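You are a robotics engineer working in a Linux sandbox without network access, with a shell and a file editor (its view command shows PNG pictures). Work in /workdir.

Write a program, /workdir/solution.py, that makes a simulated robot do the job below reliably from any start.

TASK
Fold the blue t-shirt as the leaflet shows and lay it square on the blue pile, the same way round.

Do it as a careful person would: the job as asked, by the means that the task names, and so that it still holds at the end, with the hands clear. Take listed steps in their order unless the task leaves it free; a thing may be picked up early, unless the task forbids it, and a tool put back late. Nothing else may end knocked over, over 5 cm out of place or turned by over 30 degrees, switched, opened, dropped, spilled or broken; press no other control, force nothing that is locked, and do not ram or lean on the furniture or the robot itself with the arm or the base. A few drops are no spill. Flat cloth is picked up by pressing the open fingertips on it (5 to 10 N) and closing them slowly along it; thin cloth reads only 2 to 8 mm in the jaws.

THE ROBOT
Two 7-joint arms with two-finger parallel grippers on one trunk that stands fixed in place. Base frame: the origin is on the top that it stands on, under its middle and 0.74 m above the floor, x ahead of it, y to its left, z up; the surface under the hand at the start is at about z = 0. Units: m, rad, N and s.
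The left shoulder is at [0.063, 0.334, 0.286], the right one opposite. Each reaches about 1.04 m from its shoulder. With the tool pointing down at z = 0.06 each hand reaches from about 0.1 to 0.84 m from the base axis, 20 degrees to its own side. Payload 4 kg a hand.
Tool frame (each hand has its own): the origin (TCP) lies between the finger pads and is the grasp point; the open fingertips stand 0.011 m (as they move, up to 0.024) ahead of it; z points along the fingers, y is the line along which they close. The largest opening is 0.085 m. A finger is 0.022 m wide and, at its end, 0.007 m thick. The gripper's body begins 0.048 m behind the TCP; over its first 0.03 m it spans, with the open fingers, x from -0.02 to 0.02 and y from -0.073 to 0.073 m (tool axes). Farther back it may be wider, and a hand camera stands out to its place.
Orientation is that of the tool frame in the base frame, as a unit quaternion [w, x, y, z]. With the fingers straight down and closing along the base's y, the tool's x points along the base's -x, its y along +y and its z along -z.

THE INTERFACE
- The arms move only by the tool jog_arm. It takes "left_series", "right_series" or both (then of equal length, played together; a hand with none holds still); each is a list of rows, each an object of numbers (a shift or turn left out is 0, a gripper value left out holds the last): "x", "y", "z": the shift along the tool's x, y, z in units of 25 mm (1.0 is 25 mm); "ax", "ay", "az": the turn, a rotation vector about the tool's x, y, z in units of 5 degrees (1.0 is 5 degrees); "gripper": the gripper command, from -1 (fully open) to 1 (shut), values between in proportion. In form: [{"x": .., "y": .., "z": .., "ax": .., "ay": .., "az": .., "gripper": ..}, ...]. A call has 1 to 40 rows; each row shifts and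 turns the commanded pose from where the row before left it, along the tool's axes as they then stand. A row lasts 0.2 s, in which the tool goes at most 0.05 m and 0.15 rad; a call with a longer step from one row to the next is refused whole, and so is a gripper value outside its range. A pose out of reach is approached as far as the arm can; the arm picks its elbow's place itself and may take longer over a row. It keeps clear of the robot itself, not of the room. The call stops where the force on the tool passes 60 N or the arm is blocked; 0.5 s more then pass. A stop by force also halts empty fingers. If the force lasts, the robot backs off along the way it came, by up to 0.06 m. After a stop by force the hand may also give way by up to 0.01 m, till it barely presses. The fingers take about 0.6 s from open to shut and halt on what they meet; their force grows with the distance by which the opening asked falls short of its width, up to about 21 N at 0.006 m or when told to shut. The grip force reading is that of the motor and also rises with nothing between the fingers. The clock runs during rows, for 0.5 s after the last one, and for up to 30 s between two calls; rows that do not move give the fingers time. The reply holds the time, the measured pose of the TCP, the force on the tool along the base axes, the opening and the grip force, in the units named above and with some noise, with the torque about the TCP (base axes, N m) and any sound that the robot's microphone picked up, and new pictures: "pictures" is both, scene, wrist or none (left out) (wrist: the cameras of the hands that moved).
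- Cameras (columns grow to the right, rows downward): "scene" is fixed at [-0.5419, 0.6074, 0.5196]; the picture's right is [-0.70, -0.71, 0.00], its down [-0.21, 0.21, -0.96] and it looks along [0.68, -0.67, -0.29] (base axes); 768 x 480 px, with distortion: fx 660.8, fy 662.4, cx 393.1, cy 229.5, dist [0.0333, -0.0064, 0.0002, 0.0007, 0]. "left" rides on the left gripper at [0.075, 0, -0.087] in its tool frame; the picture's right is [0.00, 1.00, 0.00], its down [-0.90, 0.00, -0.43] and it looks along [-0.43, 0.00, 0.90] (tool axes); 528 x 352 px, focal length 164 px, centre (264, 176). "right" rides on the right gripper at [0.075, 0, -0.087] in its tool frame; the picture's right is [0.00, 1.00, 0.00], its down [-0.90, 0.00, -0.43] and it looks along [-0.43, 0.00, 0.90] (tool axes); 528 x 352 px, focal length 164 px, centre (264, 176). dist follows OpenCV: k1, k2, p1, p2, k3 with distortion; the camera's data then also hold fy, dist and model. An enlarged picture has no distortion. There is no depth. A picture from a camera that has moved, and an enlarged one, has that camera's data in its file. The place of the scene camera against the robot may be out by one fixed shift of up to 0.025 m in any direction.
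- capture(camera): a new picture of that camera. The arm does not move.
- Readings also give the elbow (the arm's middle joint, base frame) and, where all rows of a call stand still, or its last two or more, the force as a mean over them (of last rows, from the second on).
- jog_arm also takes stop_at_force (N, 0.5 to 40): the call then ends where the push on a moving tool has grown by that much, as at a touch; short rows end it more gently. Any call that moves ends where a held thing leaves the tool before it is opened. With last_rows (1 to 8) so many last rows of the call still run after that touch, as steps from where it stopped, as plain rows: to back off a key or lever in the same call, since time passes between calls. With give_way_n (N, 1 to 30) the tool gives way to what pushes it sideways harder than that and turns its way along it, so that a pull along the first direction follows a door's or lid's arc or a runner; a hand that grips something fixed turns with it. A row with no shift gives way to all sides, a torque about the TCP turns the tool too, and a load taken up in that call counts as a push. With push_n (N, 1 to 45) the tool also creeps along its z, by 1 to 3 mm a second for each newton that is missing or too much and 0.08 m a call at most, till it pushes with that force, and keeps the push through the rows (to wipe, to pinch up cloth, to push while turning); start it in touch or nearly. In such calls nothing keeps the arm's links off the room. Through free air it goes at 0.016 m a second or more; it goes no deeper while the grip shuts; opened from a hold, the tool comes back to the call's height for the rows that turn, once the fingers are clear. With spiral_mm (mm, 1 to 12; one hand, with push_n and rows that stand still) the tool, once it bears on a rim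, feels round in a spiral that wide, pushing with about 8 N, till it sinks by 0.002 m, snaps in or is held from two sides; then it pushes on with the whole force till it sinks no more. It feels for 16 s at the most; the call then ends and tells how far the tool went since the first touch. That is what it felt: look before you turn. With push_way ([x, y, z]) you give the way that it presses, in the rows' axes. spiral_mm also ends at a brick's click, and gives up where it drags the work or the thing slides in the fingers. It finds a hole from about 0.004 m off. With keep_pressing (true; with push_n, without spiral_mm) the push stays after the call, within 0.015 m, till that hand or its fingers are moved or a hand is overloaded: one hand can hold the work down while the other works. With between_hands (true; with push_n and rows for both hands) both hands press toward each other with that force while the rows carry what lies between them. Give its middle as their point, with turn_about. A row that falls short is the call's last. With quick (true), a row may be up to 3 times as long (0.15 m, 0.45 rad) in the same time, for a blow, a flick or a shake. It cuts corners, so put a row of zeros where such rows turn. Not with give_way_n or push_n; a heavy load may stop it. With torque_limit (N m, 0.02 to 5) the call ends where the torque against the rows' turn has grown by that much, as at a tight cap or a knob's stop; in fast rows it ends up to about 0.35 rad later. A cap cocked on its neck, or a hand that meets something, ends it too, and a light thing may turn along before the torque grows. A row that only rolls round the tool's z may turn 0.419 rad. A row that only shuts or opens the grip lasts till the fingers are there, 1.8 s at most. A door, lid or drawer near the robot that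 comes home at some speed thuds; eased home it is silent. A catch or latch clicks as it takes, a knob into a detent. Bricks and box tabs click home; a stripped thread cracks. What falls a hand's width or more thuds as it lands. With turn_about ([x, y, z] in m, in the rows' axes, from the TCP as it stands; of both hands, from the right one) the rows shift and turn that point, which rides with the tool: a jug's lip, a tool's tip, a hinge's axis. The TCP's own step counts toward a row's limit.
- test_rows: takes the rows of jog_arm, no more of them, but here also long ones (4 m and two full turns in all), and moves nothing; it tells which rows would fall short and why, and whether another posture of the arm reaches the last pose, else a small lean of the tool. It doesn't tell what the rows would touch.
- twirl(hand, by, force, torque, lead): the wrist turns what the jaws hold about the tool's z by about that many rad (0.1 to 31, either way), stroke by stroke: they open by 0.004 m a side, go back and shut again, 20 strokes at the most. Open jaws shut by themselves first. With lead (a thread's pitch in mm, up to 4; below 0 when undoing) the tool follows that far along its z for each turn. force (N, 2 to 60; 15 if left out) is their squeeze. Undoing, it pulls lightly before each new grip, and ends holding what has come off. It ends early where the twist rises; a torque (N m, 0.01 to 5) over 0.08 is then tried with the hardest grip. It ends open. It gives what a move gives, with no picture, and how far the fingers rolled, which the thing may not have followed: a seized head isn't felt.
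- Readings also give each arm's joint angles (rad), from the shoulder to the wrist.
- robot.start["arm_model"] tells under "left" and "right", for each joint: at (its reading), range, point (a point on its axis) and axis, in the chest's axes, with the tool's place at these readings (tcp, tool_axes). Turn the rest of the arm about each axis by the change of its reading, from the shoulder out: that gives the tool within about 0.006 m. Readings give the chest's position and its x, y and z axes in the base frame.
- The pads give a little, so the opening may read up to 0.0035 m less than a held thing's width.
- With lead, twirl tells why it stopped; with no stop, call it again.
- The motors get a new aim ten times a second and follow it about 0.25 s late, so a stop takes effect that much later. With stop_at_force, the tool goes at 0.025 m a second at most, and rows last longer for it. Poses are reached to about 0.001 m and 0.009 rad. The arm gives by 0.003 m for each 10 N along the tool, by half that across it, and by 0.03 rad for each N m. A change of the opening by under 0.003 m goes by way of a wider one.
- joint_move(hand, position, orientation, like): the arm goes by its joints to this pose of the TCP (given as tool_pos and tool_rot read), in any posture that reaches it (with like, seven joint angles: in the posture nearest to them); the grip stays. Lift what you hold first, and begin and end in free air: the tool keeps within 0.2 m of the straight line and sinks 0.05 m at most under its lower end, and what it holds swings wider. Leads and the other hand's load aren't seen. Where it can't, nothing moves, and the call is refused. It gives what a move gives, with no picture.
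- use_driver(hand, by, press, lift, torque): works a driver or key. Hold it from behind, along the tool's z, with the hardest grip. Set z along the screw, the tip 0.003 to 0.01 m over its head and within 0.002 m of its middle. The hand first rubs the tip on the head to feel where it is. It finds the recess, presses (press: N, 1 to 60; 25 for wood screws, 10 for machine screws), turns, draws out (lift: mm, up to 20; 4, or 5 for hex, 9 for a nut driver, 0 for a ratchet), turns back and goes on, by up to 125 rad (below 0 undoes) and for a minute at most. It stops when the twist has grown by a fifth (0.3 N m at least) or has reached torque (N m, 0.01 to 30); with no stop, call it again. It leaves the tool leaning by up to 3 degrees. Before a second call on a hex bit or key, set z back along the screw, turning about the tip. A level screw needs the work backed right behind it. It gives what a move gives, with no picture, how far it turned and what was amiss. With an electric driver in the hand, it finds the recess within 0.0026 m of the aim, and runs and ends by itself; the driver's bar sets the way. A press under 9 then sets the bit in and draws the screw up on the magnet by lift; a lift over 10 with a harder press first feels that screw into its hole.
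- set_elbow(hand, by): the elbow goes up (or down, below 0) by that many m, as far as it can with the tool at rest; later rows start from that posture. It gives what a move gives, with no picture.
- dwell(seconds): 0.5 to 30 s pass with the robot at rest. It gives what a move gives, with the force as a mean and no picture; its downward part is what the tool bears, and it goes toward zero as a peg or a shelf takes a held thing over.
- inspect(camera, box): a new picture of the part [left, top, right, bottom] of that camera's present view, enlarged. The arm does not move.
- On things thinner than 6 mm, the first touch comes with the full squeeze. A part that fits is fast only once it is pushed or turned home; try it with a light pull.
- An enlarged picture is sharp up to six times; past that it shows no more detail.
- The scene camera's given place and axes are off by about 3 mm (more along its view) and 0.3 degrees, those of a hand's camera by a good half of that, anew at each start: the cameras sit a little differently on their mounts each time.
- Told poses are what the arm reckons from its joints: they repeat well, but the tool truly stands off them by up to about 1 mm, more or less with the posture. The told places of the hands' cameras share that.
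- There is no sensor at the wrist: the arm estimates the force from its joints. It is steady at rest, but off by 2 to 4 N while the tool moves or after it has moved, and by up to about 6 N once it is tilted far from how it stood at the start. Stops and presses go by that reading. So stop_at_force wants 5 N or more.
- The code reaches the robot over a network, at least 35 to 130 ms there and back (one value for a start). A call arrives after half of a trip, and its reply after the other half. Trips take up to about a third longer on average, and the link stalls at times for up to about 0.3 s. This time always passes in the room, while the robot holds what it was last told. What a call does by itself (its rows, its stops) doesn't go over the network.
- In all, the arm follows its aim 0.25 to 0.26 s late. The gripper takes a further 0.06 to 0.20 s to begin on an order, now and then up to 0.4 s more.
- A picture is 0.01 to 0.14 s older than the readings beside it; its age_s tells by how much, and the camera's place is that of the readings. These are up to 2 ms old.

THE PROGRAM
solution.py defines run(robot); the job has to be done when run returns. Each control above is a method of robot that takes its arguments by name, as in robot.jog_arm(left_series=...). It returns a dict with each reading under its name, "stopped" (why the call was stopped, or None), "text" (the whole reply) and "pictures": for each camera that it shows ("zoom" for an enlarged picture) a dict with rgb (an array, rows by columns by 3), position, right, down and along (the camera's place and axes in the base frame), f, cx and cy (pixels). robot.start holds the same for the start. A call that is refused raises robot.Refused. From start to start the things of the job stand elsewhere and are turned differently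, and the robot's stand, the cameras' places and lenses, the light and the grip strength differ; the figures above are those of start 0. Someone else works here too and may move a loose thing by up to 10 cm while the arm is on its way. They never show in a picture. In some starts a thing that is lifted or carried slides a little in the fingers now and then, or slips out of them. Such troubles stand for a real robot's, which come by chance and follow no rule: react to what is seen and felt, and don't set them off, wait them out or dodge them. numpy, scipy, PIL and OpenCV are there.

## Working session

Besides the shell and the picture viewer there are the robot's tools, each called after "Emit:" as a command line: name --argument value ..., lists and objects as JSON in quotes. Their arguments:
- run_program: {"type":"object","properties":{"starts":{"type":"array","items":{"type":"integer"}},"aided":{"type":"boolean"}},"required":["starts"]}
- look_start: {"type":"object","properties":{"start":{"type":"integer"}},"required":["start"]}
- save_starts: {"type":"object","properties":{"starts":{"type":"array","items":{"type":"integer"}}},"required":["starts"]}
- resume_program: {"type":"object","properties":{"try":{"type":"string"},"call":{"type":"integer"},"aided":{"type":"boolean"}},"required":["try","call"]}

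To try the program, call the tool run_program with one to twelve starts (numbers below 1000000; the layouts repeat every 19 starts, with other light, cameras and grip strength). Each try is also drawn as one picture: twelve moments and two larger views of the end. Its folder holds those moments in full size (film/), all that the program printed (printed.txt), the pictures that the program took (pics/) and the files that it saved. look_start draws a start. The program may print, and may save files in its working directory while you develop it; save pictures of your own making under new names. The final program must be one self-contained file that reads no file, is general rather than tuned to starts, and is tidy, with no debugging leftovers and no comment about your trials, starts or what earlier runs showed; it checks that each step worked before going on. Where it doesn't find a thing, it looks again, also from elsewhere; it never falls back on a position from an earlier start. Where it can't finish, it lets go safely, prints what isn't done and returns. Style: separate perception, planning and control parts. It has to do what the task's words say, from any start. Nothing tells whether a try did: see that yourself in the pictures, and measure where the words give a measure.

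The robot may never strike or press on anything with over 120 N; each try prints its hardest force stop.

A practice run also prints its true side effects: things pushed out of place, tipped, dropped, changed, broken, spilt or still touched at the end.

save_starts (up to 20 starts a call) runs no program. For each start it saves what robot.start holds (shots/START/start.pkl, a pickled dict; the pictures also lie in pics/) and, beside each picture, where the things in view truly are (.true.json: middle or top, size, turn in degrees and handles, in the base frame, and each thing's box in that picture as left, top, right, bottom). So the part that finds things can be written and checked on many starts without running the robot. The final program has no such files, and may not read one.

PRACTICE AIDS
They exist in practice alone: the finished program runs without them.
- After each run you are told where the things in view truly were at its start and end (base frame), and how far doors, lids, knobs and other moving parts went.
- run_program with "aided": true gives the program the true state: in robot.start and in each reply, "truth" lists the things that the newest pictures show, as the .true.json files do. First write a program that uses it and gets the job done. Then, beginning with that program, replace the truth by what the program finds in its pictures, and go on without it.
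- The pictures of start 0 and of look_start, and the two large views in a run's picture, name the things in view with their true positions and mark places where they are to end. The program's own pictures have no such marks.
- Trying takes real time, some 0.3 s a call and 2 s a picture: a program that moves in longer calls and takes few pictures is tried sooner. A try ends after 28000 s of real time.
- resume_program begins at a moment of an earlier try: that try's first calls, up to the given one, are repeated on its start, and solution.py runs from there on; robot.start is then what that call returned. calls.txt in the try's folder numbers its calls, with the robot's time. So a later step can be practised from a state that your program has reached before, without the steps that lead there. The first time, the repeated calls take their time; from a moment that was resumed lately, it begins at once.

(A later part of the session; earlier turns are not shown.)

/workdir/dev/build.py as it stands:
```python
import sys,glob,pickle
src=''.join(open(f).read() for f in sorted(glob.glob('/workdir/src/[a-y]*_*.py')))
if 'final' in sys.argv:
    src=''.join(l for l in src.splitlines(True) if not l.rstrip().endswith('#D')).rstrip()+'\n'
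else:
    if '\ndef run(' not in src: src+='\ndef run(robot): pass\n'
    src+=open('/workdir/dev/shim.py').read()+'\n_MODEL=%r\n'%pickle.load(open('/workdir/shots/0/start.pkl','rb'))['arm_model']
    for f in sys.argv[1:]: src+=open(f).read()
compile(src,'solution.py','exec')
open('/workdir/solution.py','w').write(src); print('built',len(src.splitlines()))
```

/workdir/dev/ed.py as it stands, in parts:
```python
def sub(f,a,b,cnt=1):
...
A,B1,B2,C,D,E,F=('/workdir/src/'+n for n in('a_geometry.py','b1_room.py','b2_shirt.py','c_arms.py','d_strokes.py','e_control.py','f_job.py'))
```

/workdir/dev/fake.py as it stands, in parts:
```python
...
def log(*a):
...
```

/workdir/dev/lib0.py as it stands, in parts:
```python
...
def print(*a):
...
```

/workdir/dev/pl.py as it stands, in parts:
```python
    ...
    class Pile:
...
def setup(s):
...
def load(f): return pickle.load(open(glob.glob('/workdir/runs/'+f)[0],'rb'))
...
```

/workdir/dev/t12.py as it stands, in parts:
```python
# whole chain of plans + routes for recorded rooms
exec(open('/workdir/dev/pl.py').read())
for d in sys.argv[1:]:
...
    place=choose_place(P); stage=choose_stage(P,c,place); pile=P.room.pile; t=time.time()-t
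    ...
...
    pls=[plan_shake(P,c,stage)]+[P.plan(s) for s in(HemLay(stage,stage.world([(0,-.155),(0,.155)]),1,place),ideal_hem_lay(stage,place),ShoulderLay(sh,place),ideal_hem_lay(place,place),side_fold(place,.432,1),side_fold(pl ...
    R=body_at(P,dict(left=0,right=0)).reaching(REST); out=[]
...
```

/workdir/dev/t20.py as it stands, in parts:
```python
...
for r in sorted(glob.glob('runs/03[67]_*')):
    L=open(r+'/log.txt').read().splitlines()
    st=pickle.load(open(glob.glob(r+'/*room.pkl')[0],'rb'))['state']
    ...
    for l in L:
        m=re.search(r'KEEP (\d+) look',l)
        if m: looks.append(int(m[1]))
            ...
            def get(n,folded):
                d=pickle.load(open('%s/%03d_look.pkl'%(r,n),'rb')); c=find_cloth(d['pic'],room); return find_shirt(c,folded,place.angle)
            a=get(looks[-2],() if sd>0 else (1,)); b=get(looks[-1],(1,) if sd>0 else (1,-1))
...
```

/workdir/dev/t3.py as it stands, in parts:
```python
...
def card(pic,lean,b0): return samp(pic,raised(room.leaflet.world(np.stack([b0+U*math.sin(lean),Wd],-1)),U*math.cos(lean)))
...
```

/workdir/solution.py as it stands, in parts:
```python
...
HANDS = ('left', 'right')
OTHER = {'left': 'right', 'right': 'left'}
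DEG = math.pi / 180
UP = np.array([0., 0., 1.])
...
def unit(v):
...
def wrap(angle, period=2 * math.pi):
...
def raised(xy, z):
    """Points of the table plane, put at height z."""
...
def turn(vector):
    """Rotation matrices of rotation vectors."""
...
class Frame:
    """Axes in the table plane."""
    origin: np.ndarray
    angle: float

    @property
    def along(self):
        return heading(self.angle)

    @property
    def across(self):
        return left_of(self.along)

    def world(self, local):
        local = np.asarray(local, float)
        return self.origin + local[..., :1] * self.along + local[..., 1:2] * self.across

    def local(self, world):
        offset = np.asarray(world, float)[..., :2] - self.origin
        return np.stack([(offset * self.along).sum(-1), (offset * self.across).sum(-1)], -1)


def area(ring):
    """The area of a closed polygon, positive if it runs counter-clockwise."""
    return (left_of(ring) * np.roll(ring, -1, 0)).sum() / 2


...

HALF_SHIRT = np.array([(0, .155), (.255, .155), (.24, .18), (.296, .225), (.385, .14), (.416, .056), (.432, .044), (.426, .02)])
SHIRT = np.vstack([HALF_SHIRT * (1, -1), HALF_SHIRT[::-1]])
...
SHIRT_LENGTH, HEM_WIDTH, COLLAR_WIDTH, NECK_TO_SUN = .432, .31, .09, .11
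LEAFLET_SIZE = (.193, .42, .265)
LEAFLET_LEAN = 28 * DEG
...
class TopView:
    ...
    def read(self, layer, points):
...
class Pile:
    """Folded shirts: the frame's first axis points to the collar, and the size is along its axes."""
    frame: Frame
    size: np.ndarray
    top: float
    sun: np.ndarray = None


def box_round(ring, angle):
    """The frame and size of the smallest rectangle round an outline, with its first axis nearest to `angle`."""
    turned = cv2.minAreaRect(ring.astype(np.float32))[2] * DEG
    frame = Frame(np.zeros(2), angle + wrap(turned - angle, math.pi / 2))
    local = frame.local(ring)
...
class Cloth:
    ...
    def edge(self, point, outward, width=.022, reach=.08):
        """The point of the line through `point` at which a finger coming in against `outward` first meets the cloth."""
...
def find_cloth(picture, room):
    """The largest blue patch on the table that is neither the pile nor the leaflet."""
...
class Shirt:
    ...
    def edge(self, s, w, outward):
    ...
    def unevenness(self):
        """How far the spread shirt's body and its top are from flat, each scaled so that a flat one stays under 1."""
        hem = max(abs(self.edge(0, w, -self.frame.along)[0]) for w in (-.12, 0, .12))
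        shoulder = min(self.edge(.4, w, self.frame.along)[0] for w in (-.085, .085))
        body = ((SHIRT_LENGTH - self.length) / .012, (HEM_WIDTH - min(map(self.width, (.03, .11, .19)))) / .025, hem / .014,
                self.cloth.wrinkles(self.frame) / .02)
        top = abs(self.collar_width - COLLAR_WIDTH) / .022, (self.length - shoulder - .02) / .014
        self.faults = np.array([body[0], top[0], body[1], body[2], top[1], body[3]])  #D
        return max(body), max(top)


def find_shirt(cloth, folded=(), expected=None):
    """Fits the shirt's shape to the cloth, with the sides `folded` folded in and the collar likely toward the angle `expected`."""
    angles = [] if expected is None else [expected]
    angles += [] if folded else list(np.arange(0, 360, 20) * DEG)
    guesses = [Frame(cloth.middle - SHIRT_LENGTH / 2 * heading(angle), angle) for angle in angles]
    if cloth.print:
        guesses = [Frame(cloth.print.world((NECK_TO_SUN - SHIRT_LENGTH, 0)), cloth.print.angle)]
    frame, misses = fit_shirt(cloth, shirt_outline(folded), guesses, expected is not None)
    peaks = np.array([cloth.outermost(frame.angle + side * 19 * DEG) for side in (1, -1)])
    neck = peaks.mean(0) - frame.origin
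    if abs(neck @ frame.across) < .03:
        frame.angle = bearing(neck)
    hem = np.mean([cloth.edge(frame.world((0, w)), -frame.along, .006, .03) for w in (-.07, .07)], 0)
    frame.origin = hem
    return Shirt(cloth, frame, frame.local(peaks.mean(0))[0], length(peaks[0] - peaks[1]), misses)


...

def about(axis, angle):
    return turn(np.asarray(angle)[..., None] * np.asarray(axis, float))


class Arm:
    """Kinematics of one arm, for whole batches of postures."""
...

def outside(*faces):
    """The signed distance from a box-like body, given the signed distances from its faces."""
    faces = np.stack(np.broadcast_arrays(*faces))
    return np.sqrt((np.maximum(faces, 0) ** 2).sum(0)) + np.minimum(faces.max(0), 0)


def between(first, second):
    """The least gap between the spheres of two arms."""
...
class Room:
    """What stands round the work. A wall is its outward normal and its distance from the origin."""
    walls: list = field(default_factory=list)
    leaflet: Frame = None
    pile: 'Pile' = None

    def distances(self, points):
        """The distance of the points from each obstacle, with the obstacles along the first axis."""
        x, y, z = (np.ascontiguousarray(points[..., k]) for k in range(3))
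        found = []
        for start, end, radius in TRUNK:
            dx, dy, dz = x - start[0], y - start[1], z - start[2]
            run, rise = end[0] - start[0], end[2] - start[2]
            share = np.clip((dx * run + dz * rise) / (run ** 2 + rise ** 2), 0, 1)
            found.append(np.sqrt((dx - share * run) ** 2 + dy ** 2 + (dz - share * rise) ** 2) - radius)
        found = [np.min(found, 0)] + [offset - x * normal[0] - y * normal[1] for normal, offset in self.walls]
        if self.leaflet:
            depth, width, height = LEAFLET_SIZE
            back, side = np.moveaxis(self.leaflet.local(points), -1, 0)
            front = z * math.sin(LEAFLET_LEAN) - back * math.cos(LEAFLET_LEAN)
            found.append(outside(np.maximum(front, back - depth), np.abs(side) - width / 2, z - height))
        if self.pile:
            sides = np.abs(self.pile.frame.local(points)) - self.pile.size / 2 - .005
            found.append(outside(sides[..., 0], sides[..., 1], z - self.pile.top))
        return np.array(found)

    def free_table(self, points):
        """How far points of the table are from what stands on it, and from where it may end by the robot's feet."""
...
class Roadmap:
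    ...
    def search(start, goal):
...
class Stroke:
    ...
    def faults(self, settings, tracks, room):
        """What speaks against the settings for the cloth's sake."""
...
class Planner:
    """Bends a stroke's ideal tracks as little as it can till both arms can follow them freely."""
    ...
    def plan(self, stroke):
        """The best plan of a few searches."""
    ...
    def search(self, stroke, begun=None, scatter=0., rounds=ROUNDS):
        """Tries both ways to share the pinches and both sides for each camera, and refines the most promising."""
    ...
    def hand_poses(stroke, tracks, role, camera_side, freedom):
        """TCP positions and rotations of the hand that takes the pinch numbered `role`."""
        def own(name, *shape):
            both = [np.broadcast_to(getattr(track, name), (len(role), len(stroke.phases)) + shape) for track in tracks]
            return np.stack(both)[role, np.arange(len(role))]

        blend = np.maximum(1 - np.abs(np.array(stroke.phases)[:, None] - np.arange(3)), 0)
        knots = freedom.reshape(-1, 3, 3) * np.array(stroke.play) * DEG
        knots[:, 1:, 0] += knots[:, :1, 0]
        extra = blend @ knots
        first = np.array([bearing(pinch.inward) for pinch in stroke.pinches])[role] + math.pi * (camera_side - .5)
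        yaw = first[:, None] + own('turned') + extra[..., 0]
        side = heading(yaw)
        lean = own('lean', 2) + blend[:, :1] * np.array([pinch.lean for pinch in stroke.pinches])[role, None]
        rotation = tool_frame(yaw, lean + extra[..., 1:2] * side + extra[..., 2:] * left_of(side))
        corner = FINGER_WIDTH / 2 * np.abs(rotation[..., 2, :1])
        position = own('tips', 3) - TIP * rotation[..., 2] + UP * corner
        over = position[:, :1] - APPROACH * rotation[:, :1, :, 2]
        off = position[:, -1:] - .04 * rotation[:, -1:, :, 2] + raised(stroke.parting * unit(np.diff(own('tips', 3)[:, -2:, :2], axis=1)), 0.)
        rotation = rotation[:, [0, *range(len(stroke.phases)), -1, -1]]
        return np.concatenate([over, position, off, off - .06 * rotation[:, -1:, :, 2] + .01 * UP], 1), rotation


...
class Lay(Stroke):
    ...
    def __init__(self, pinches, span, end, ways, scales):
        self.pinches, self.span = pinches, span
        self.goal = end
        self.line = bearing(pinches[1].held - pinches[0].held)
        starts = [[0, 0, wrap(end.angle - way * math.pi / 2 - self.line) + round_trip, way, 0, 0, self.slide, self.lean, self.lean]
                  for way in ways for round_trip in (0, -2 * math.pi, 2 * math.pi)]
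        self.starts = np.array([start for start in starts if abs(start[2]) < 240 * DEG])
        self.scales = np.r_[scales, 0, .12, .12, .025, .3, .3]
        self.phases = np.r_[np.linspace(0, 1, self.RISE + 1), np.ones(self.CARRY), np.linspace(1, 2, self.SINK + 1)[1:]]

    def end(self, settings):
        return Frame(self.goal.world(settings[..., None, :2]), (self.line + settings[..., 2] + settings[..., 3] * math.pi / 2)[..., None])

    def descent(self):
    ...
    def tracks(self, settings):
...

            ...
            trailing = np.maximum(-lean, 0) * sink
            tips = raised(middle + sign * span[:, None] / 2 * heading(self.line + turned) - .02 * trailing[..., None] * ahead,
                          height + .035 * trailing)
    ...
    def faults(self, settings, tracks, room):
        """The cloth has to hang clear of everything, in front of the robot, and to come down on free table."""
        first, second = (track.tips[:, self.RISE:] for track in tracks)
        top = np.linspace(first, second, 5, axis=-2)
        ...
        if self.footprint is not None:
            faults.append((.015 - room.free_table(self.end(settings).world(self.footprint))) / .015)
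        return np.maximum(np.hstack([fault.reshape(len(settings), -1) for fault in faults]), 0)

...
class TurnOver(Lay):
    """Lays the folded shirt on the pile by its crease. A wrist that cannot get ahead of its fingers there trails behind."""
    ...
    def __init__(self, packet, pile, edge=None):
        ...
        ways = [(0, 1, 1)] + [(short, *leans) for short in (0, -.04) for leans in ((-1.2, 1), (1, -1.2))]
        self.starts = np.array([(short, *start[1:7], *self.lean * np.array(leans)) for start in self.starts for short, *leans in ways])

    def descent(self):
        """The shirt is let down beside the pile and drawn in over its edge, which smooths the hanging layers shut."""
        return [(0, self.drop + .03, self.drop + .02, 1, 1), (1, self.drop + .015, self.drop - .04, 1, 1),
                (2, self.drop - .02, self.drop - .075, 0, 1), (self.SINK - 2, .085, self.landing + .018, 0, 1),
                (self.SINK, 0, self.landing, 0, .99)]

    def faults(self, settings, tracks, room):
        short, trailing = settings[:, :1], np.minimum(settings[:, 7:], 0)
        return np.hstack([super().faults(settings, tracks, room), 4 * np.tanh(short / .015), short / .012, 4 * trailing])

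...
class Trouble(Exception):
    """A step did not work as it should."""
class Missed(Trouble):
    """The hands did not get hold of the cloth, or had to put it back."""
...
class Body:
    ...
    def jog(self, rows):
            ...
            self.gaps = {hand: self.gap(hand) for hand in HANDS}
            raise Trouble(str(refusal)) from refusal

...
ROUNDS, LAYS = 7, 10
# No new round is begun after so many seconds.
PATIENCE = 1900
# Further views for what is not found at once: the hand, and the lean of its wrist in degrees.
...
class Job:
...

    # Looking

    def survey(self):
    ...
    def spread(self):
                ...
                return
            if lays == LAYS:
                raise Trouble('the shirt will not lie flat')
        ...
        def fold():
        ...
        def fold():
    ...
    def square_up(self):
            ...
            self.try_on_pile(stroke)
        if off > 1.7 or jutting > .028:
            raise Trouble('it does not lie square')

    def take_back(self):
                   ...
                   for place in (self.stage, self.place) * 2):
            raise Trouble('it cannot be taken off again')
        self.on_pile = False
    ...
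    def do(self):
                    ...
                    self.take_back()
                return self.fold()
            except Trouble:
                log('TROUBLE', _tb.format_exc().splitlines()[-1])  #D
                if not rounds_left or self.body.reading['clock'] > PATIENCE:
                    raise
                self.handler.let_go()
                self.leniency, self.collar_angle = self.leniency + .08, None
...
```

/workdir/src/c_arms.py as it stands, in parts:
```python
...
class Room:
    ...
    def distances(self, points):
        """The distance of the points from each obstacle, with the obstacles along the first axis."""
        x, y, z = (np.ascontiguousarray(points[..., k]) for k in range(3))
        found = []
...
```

```bash
cd /workdir && cat dev/ed.py && python - <<'E'
exec(open('dev/ed.py').read())
sub(D,'''        """The shirt is let down beside the pile and drawn in over its edge, which smooths the hanging layers shut."""
        return [(0, self.drop + .03, self.drop + .02, 1, 1), (1, self.drop + .015, self.drop - .04, 1, 1),
                (2, self.drop - .02, self.drop - .075, 0, 1), (self.SINK - 2, .085, self.landing + .018, 0, 1),
                (self.SINK, 0, self.landing, 0, .99)]
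''','''        """The shirt is let down beside the pile and drawn in over its edge, which smooths the hanging layers shut.

        The hands come down in an arc about that edge, so that the cloth pulls on it only lightly.
        """
        return [(0, self.drop + .03, self.drop + .02, 1, 1), (1, self.drop + .015, self.drop - .04, 1, 1),
                (2, self.drop - .02, self.drop - .06, 0, 1), (4, .11, .098, 0, 1), (5, .078, .06, 0, 1), (6, .04, .028, 0, 1),
                (self.SINK, 0, self.landing, 0, .99)]
''')
sub(D,'- .02 * trailing[..., None] * ahead','- .03 * trailing[..., None] * ahead')
sub(D,'''        """The cloth has to hang clear of everything, in front of the robot, and to come down on free table."""
''','''        """The cloth has to hang clear in front of the robot, to come down on free table and to be let go off the pile."""
''')
sub(D,'''            faults.append((.015 - room.free_table(self.end(settings).world(self.footprint))) / .015)
''','''            faults += [(.015 - room.free_table(self.end(settings).world(self.footprint))) / .015,
                       (.07 - room.pile.distance(top[:, -1, ::4])) / .01]
''')
sub(B1,'''    sun: np.ndarray = None

''','''    sun: np.ndarray = None

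    def distance(self, points):
        sides = np.abs(self.frame.local(points)) - self.size / 2 - .005
        return outside(sides[..., 0], sides[..., 1], points[..., 2] - self.top)

''')
sub(C,'''            sides = np.abs(self.pile.frame.local(points)) - self.pile.size / 2 - .005
            found.append(outside(sides[..., 0], sides[..., 1], z - self.pile.top))
''','''            found.append(self.pile.distance(points))
''')
o='''def outside(*faces):
    """The signed distance from a box-like body, given the signed distances from its faces."""
    faces = np.stack(np.broadcast_arrays(*faces))
    return np.sqrt((np.maximum(faces, 0) ** 2).sum(0)) + np.minimum(faces.max(0), 0)


'''
sub(C,o,'')
sub(A,'def area(ring):',o+'def area(ring):')
sub(C,'''def about(axis, angle):
    return turn(np.asarray(angle)[..., None] * np.asarray(axis, float))


''','')
sub(C,"pile: 'Pile' = None","pile: Pile = None")
sub(A,"OTHER = {'left': 'right', 'right': 'left'}\n",'')
bar='# '+'='*118+'\n'
sub(A,'HALF_SHIRT = np',bar+'# The things of the job\n'+bar+'\n# One half of the flat shirt\'s outline, from the hem round the sleeve to the collar.\nHALF_SHIRT = np')
sub(A,'LEAFLET_SIZE = (','# The leaflet\'s depth, width and height as it stands, and the lean of its card.\nLEAFLET_SIZE = (')
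sub(B2,'''        body = ((SHIRT_LENGTH''','''        sleeve = min(side * self.edge(self.length - .055, side * .17, side * self.frame.across)[1] for side in (-1, 1))
        body = ((SHIRT_LENGTH''')
sub(B2,'(self.length - shoulder - .02) / .014\n','(self.length - shoulder - .02) / .014, (.175 - sleeve) / .031\n')
sub(E,'raise Trouble(str(refusal)) from refusal','raise Missed(str(refusal)) from refusal')
sub(F,'''# No new round is begun after so many seconds.
PATIENCE = 1900''','''# After so many seconds the shirt is not spread again.
PATIENCE = 1300''')
sub(F,'''    # Looking
''','''    @property
    def out_of_time(self):
        return self.body.reading['clock'] > PATIENCE

    # Looking
''')
sub(F,'if lays == LAYS:','if lays == LAYS or self.out_of_time:')
sub(F,"if not rounds_left or self.body.reading['clock'] > PATIENCE:\n                    raise\n","if not rounds_left or self.out_of_time:\n                    raise\n                print(f'Beginning again, because {trouble}.')\n")
sub(F,"                return self.fold()\n            except Trouble:","                return self.fold()\n            except Trouble as trouble:")
sub(F,'off > 1.7','off > 1.9')
sub(F,"'it does not lie square'","'the shirt does not lie square'")
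sub(F,"'it cannot be taken off again'","'the shirt cannot be taken off again'")
E
python dev/build.py final; python -m pyflakes solution.py; python -m pycodestyle --max-line-length=130 solution.py | head; awk 'length>120' solution.py | wc -l; awk 'length>130 {print FNR": "length}' solution.py; python - <<'E'
import ast,re,collections
s=open('/workdir/solution.py').read(); t=ast.parse(s)
names=set()
for n in ast.walk(t):
    if isinstance(n,(ast.FunctionDef,ast.ClassDef)): names.add(n.name)
    if isinstance(n,ast.Name) and isinstance(n.ctx,ast.Store): names.add(n.id)
    if isinstance(n,ast.Attribute) and isinstance(n.ctx,ast.Store): names.add(n.attr)
    if isinstance(n,ast.alias): names.add(n.asname or n.name)
loads={n.id for n in ast.walk(t) if isinstance(n,ast.Name) and isinstance(n.ctx,ast.Load)}|{n.attr for n in ast.walk(t) if isinstance(n,ast.Attribute) and isinstance(n.ctx,ast.Load)}
print('unused',names-loads)
import builtins
args={a.arg for n in ast.walk(t) if isinstance(n,ast.arguments) for a in n.args+[x for x in(n.vararg,n.kwarg) if x]}|{n.name for n in ast.walk(t) if isinstance(n,ast.ExceptHandler)}
print('undefined',{n.id for n in ast.walk(t) if isinstance(n,ast.Name)}-names-args-set(dir(builtins)))
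E
```

```text
def sub(f,a,b,cnt=1):
    s=open(f).read(); assert a in s,(f,a[:60]); open(f,'w').write(s.replace(a,b,cnt))
def cut(f,a,b,new):
    s=open(f).read(); i=s.index(a); j=s.index(b,i) if b else len(s); open(f,'w').write(s[:i]+new+s[j:])
A,B1,B2,C,D,E,F=('/workdir/src/'+n for n in('a_geometry.py','b1_room.py','b2_shirt.py','c_arms.py','d_strokes.py','e_control.py','f_job.py'))
built 1918
64
478: 131
1017: 142
1080: 131
1087: 138
1194: 135
unused {'_'}
undefined set()
python3.13: No module named pyflakes
python3.13: No module named pycodestyle
```

```bash
cd /workdir && for n in 478 1017 1080 1087 1194; do sed -n ${n}p solution.py; done; python - <<'E'
exec(open('dev/ed.py').read())
sub(B2,'"""Fits the shirt\'s shape to the cloth, with the sides `folded` folded in and the collar likely toward the angle `expected`."""','"""Fits the shirt\'s shape to the cloth, with the sides `folded` folded in and the collar likely at the angle `expected`."""')
sub(D,'''        off = position[:, -1:] - .04 * rotation[:, -1:, :, 2] + raised(stroke.parting * unit(np.diff(own('tips', 3)[:, -2:, :2], axis=1)), 0.)
''','''        onward = raised(unit(np.diff(own('tips', 3)[:, -2:, :2], axis=1)), 0.)
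        off = position[:, -1:] - .04 * rotation[:, -1:, :, 2] + stroke.parting * onward
''')
sub(D,'''        starts = [[0, 0, wrap(end.angle - way * math.pi / 2 - self.line) + round_trip, way, 0, 0, self.slide, self.lean, self.lean]
                  for way in ways for round_trip in (0, -2 * math.pi, 2 * math.pi)]''','''        starts = [[0, 0, wrap(end.angle - way * math.pi / 2 - self.line) + lap, way, 0, 0, self.slide, self.lean, self.lean]
                  for way in ways for lap in (0, -2 * math.pi, 2 * math.pi)]''')
sub(D,'''        return Frame(self.goal.world(settings[..., None, :2]), (self.line + settings[..., 2] + settings[..., 3] * math.pi / 2)[..., None])
''','''        angle = self.line + settings[..., 2] + settings[..., 3] * math.pi / 2
        return Frame(self.goal.world(settings[..., None, :2]), angle[..., None])
''')
sub(D,'''        self.starts = np.array([(short, *start[1:7], *self.lean * np.array(leans)) for start in self.starts for short, *leans in ways])
''','''        self.starts = np.array([(short, *start[1:7], *self.lean * np.array(leans))
                                for start in self.starts for short, *leans in ways])
''')
E
cat > dev/t21.py <<'E'
exec(open('/workdir/dev/pl.py').read())
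import re
for name in sys.argv[1:]:
    r='runs/'+name.replace('_','_start'); L=open(r+'/log.txt').read().splitlines(); n=int(name.split('_')[1])
    st=pickle.load(open(glob.glob(r+'/*room.pkl')[0],'rb'))['state']
    room=Room(); room.walls=st[0]; room.leaflet=Frame(*st[1]); room.pile=Pile(Frame(*st[2]),st[4],st[5]); place=Frame(*st[3])
    P=Planner(setup(n%19)[1],room)
    for l in L:
        m=re.search(r'KEEP (\d+) look',l)
        if m: last=int(m[1])
        if 'PLAN TurnOver' in l:
            c=find_cloth(pickle.load(open('%s/%03d_look.pkl'%(r,last),'rb'))['pic'],room)
            pl=P.plan(TurnOver(Pile(*box_round(c.outline,place.angle),0.),room.pile,c.edge))
            print(name,l.split('TurnOver')[1][:110]); print('    new cost %.1f strain %.2f'%(pl.cost,pl.strain),pl.mode,pl.settings)
E
export OMP_NUM_THREADS=1; python dev/t21.py 037_117 037_121 037_124 & python dev/t21.py 036_239 036_95 037_128 037_123 > /tmp/b; wait; cat /tmp/b; cat dev/t12.py; cat dev/fake.py
```

```text
    """Fits the shirt's shape to the cloth, with the sides `folded` folded in and the collar likely toward the angle `expected`."""
        off = position[:, -1:] - .04 * rotation[:, -1:, :, 2] + raised(stroke.parting * unit(np.diff(own('tips', 3)[:, -2:, :2], axis=1)), 0.)
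        starts = [[0, 0, wrap(end.angle - way * math.pi / 2 - self.line) + round_trip, way, 0, 0, self.slide, self.lean, self.lean]
        return Frame(self.goal.world(settings[..., None, :2]), (self.line + settings[..., 2] + settings[..., 3] * math.pi / 2)[..., None])
        self.starts = np.array([(short, *start[1:7], *self.lean * np.array(leans)) for start in self.starts for short, *leans in ways])
037_117  cost 60.6 strain 0.19 [0.0, 0.0, 1.0] [-0.047, 0.0, -0.783, -1.0, 0.044, -0.005, 0.028, -0.811, 0.611] [[7, 4
    new cost 57.8 strain 0.15 [0 0 1] [-0.04   0.    -0.783 -1.     0.047 -0.013  0.029 -0.801  0.611]
037_121  cost 19.9 strain 0.07 [0.0, 1.0, 1.0] [-0.001, 0.001, -1.842, -1.0, 0.015, 0.009, 0.03, -0.867, 0.607] [[15, 
    new cost 18.2 strain 0.08 [0 1 1] [-0.001  0.001 -1.836 -1.     0.014  0.019  0.032 -0.822  0.606]
037_124  cost 74.0 strain 0.28 [0.0, 1.0, 1.0] [-0.01, -0.001, -0.509, -1.0, 0.019, -0.005, 0.012, -1.052, 0.523] [[5,
    new cost 64.9 strain 0.32 [0 1 1] [-0.01  -0.002 -0.525 -1.     0.044 -0.017  0.016 -0.907  0.611]
036_239  cost 63.8 strain 0.30 [0.0, 0.0, 1.0] [-0.035, -0.001, -1.697, -1.0, 0.061, 0.006, 0.015, -0.727, 0.611] [[4,
    new cost 65.3 strain 0.19 [0 1 1] [-0.045  0.001 -1.693 -1.     0.004  0.045  0.027 -0.862  0.612]
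036_95  cost 19.1 strain 0.07 [0.0, 1.0, 1.0] [-0.001, 0.0, -1.449, -1.0, -0.01, -0.01, 0.031, -0.805, 0.579] [[15, 2
    new cost 18.8 strain 0.08 [0 1 1] [-0.002  0.    -1.448 -1.     0.002 -0.001  0.031 -0.809  0.57 ]
037_128  cost 8.6 strain 0.05 [0.0, 0.0, 1.0] [-0.0, -0.0, -0.203, -1.0, 0.0, -0.0, 0.033, -0.463, 0.611] [[6, 23, 40]
    new cost 8.7 strain 0.06 [0 0 1] [-0.    -0.    -0.201 -1.    -0.003 -0.029  0.036 -0.493  0.611]
037_123  cost 10.5 strain 0.12 [0.0, 0.0, 1.0] [-0.0, -0.0, -0.796, -1.0, 0.0, 0.0, 0.03, -0.311, 0.611] [[4, 40, 32],
    new cost 12.1 strain 0.15 [0 0 1] [-0.    -0.    -0.794 -1.    -0.028 -0.042  0.031 -0.319  0.611]
# whole chain of plans + routes for recorded rooms
exec(open('/workdir/dev/pl.py').read())
for d in sys.argv[1:]:
    d=d.replace('_','_start'); P,old=from_run(d); P.room.walls=find_walls(load(d+'/*room.pkl')['pics'][:4],P.room.leaflet); c=find_cloth(load(d+'/002_look.pkl')['pic'],P.room); t=time.time()
    place=choose_place(P); stage=choose_stage(P,c,place); pile=P.room.pile; t=time.time()-t
    packet=Pile(Frame(place.world((SHIRT_LENGTH-.112,0)),place.angle),np.array([.224,.19]),0.)
    sh=[(place.world((.4,w)),-place.along) for w in(-.13,.13)]
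    pls=[plan_shake(P,c,stage)]+[P.plan(s) for s in(HemLay(stage,stage.world([(0,-.155),(0,.155)]),1,place),ideal_hem_lay(stage,place),ShoulderLay(sh,place),ideal_hem_lay(place,place),side_fold(place,.432,1),side_fold(place,.432,-1),hem_fold(place,.432),TurnOver(packet,pile))]
    R=body_at(P,dict(left=0,right=0)).reaching(REST); out=[]
    for n,p in zip('sh up dn sho hem s1 s2 hf TO'.split(),pls):
        r=[route(P,R,{h:p.postures[h][0] for h in HANDS}),route(P,{h:p.postures[h][-1] for h in HANDS})]
        out.append('%s%d/%d%s'%(n,p.cost,p.strain*100,'!NOWAY'*any('NONE' in x for x in r)))
    print(int(d[9:])%19,'%ds'%t,round(old.angle/DEG)%360,round(place.angle/DEG)%360,round(stage.angle/DEG),' '.join(out),p.settings[[0,6,7,8]],flush=True)
# runs the Job against a kinematic stand-in, with recorded pictures, to catch coding errors
exec(open('/workdir/dev/pl.py').read())
def log(*a):
    if a[0].isupper(): print(*[np.round(x,3).tolist() if isinstance(x,(float,np.ndarray)) else x for x in a][:3 if a[0]=='PLAN' else 9])
class R:
    class Refused(Exception): pass
    def __init__(s,d):
        s.start=pickle.load(open(f"/workdir/shots/{int(d.split('start')[1])%19}/start.pkl",'rb')); st=s.start
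        s.arms={h:Arm(st['arm_model'][h],st['chest position'],st['chest axes']) for h in HANDS}; s.q={h:np.array(st[h+'_joint angles']) for h in HANDS}; s.g=dict(left=.085,right=.085)
    def rep(s):
        r=dict(stopped=None,text='',clock=0)
        for h in HANDS:
            p,Ro=s.arms[h].pose(s.q[h]); r.update({h+'_tool_pos':p,h+'_tool_rot':np.roll(Rotation.from_matrix(Ro).as_quat(),1),h+'_finger_gap':max(s.g[h],.005),h+'_joint angles':s.q[h],h+'_wrist_force':[0,0,0]})
        return r
    def jog_arm(s,**k):
        for h in HANDS:
            p,Ro=s.arms[h].pose(s.q[h])
            for r in k.get(h+'_series',[]):
                d=np.array([r['x'],r['y'],r['z']])*.025; a=np.array([r['ax'],r['ay'],r['az']])*5*DEG; assert length(d)<=.05 and length(a)<=.15
                p=p+Ro@d; Ro=Ro@turn(a)
                for _ in range(3): s.q[h]=s.arms[h].step(s.q[h][None],p[None],Ro[None])[0]
                if 'gripper' in r: s.g[h]=(1-r['gripper'])*.0425
        return s.rep()
    def joint_move(s,hand,like,**k): s.q[hand]=np.array(like); return s.rep()
    def capture(s,camera,box=None): return dict(pictures={camera:s.start['pictures'][camera]})
    inspect=capture
d=sys.argv[1]; r=R(d); job=Job(r); P,job.place=from_run(d); job.room.__dict__.update(P.room.__dict__)
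looks=iter(sorted(glob.glob(f'/workdir/runs/{d}/*look.pkl'))) if len(sys.argv)<3 else iter([f'/workdir/runs/{d}/{int(n):03d}_look.pkl' for n in sys.argv[2:]])
import traceback as _tb
def look(): job.body.rest(); job.cloth=find_cloth(pickle.load(open(next(looks),'rb'))['pic'],job.room)
job.look=look; job.survey=lambda:None; edge_shift=lambda *a:0.
op=job.over_pile
fin=iter([load(d+'/*room.pkl')['pics'][-1]]+[load(f)['pics'][0] for f in('029_start53/007_final.pkl','029_start53/010_final.pkl','028_start53/007_final.pkl')])
def over(): op(); return next(fin)
job.over_pile=over
job.do(); job.over_pile=lambda:load('028_start53/007_final.pkl')['pics'][0]; job.take_back(); job.handler.let_go()
```

```bash
cd /workdir && export OMP_NUM_THREADS=1; (python dev/t12.py 037_127 036_239 > /tmp/a 2>&1 &  python dev/fake.py 037_start119 2>&1 | tail -22; python dev/t12.py 037_116; wait); cat /tmp/a
```

```text
Traceback (most recent call last):
  File "/workdir/dev/fake.py", line 36, in <module>
    job.do(); job.over_pile=lambda:load('028_start53/007_final.pkl')['pics'][0]; job.take_back(); job.handler.let_go()
    ~~~~~~^^
  File "<string>", line 1925, in do
  File "<string>", line 1909, in fold
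  File "<string>", line 1359, in choose_stage
  File "<string>", line 1275, in tip_pairs
  File "<string>", line 677, in distances
ValueError: setting an array element with a sequence. The requested array has an inhomogeneous shape after 1 dimensions. The detected shape was (5,) + inhomogeneous part.
Traceback (most recent call last):
  File "/workdir/dev/t12.py", line 5, in <module>
    place=choose_place(P); stage=choose_stage(P,c,place); pile=P.room.pile; t=time.time()-t
                                 ~~~~~~~~~~~~^^^^^^^^^^^
  File "<string>", line 1359, in choose_stage
  File "<string>", line 1275, in tip_pairs
  File "<string>", line 677, in distances
ValueError: setting an array element with a sequence. The requested array has an inhomogeneous shape after 1 dimensions. The detected shape was (5,) + inhomogeneous part.
Traceback (most recent call last):
  File "/workdir/dev/t12.py", line 5, in <module>
    place=choose_place(P); stage=choose_stage(P,c,place); pile=P.room.pile; t=time.time()-t
                                 ~~~~~~~~~~~~^^^^^^^^^^^
  File "<string>", line 1359, in choose_stage
  File "<string>", line 1275, in tip_pairs
  File "<string>", line 677, in distances
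ValueError: setting an array element with a sequence. The requested array has an inhomogeneous shape after 1 dimensions. The detected shape was (5,) + inhomogeneous part.
```

```bash
cd /workdir && python - <<'E'
exec(open('dev/ed.py').read())
sub(C,"        x, y, z = (np.ascontiguousarray","        points = np.atleast_2d(points)\n        x, y, z = (np.ascontiguousarray")
E
export OMP_NUM_THREADS=1; (python dev/t12.py 037_127 036_239 > /tmp/a 2>&1 &  python dev/fake.py 037_start119 2>&1 | tail -22; python dev/t12.py 037_116; wait); cat /tmp/a
```

```text
PLAN Fold cost 8.0 strain 0.02
GRIP [0.005, 0.005]
PILE [0.0, 0.0] 0.0 [0.212, 0.176]
PACKET [0.224, 0.191] unfilled 0.097
PLAN TurnOver cost 5.1 strain 0.02
GRIP [0.005, 0.005]
ONPILE [-0.018, -0.035] 22 beyond [[-0.008, 0.007], [0.052, 0.043]] sun 1.122
TROUBLE Trouble: the shirt does not lie square
Beginning again, because the shirt does not lie square.
ONPILE [-0.046, -0.039] 26 beyond [[-0.021, 0.002], [0.071, 0.047]] sun 1.105
PLAN Shake cost 23.8 strain 0.03
GRIP [0.005, 0.005]
Traceback (most recent call last):
  File "/workdir/dev/fake.py", line 36, in <module>
    job.do(); job.over_pile=lambda:load('028_start53/007_final.pkl')['pics'][0]; job.take_back(); job.handler.let_go()
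    ~~~~~~^^
  File "<string>", line 1926, in do
  File "<string>", line 1909, in fold
  File "/workdir/dev/fake.py", line 30, in look
    def look(): job.body.rest(); job.cloth=find_cloth(pickle.load(open(next(looks),'rb'))['pic'],job.room)
                                                                       ~~~~^^^^^^^
StopIteration
2 68s 285 285 340 sh13/5 up127/28 dn9/12 sho8/14 hem7/3 s17/10 s29/13 hf8/2 TO6/2 [-0.     0.028  0.164  0.611]
13 65s 258 268 320 sh11/8 up101/56 dn18/5 sho6/2 hem14/3 s13/1 s215/10 hf15/10 TO6/3 [-0.     0.032 -0.403  0.611]
11 76s 253 283 300 sh6/4 up71/76 dn1/2 sho2/2 hem1/1 s12/6 s24/3 hf8/1 TO63/32 [-0.046  0.029 -0.81   0.61 ]
```

```bash
cd /workdir && python dev/build.py final && cp -r src bak/src_038 && cp solution.py bak/final_038.py && sed "s#^exec(open('/workdir/dev/pl.py').read())#exec(open('/workdir/dev/pl.py').read()); exec(open('/workdir/solution.py').read())#" dev/fake.py > /tmp/fk.py && OMP_NUM_THREADS=2 python /tmp/fk.py 025_start53 2>&1 | tail -5; grep -n "#D\|log(\|keep(\|_S\[\|_tb\|open(" solution.py; awk 'length>130' solution.py; tail -52 solution.py
```

```text
built 1922
  File "<string>", line 1870, in look_on_pile
  File "/tmp/fk.py", line 34, in over
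    def over(): op(); return next(fin)
                             ~~~~^^^^^
StopIteration
297:        shade = np.log(ndimage.gaussian_filter(view.light, .8) + .02)
357:        shade = np.log(self.view.light + .02)
        return find_on_pile(picture, self.room.pile, self.packet) or (self.room.pile.frame, math.inf)

    def try_on_pile(self, stroke):
        """Tells whether the hands got hold of the shirt on the pile for a stroke."""
        try:
            self.handler.perform(self.planner.plan(stroke))
        except Missed:
            self.handler.let_go()
            return False
        return True

    def fold(self):
        self.look()
        self.stage = self.stage or choose_stage(self.planner, self.cloth, self.place)
        self.spread()
        self.fold_side(1, ())
        self.fold_side(-1, (1,))
        self.fold_hem()
        self.turn_over()
        self.on_pile = True
        self.square_up()

    def do(self):
        """Takes the leaflet's steps; where one goes wrong, it begins again with the first."""
        self.survey()
        for rounds_left in reversed(range(ROUNDS)):
            try:
                if self.on_pile:
                    self.take_back()
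                return self.fold()
            except Trouble as trouble:
                if not rounds_left or self.out_of_time:
                    raise
                print(f'Beginning again, because {trouble}.')
                self.handler.let_go()
                self.leniency, self.collar_angle = self.leniency + .08, None
                if self.packet:
                    self.on_pile = not self.find_on_table() or self.cloth.area < .02


def run(robot):
    job = Job(robot)
    try:
        job.do()
        print('The shirt lies folded on the pile.')
    except (Trouble, robot.Refused) as trouble:
        undone = 'lies on the pile, but not neatly' if job.on_pile else 'is not folded and laid on the pile'
        print(f'Not finished: the shirt {undone} ({trouble}).')
        with contextlib.suppress(Trouble, robot.Refused):
            job.handler.let_go()
    with contextlib.suppress(Trouble, robot.Refused):
        job.body.rest()
```

```bash
cd /workdir && sed -i "s#'028_start53/007_final.pkl')\])#'028_start53/007_final.pkl','031_start53/006_final.pkl')])#" dev/fake.py && sed "s#^exec(open('/workdir/dev/pl.py').read())#exec(open('/workdir/dev/pl.py').read()); exec(open('/workdir/solution.py').read())#" dev/fake.py > /tmp/fk.py; export OMP_NUM_THREADS=1; (python /tmp/fk.py 025_start53 > /tmp/a 2>&1; echo rc $? >> /tmp/a) & python dev/fake.py 025_start53 2>&1 | tail -16; wait; cat /tmp/a
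```

```text
PACKET [0.217, 0.201] unfilled 0.115
PLAN TurnOver cost 6.6 strain 0.05
GRIP [0.005, 0.005]
ONPILE [0.04, 0.008] 5 beyond [[0.026, 0.02], [-0.004, 0.005]] sun 1.154
PLAN Drag cost 1.9 strain 0.08
GRIP [0.005]
ONPILE [0.009, 0.007] 10 beyond [[0.018, 0.019], [0.008, 0.005]] sun 1.144
PLAN Drag cost 1.9 strain 0.08
GRIP [0.005]
ONPILE [0.017, -0.002] 1 beyond [[0.012, 0.006], [-0.003, 0.014]] sun 1.25
PLAN Drag cost 1.9 strain 0.08
GRIP [0.005]
ONPILE [0.005, 0.004] 1 beyond [[0.014, 0.017], [0.007, 0.013]] sun 1.216
ONPILE [0.017, -0.002] 1 beyond [[0.012, 0.006], [-0.003, 0.014]] sun 1.25
PLAN Shake cost 33.6 strain 0.31
GRIP [0.005, 0.005]
rc 0
```

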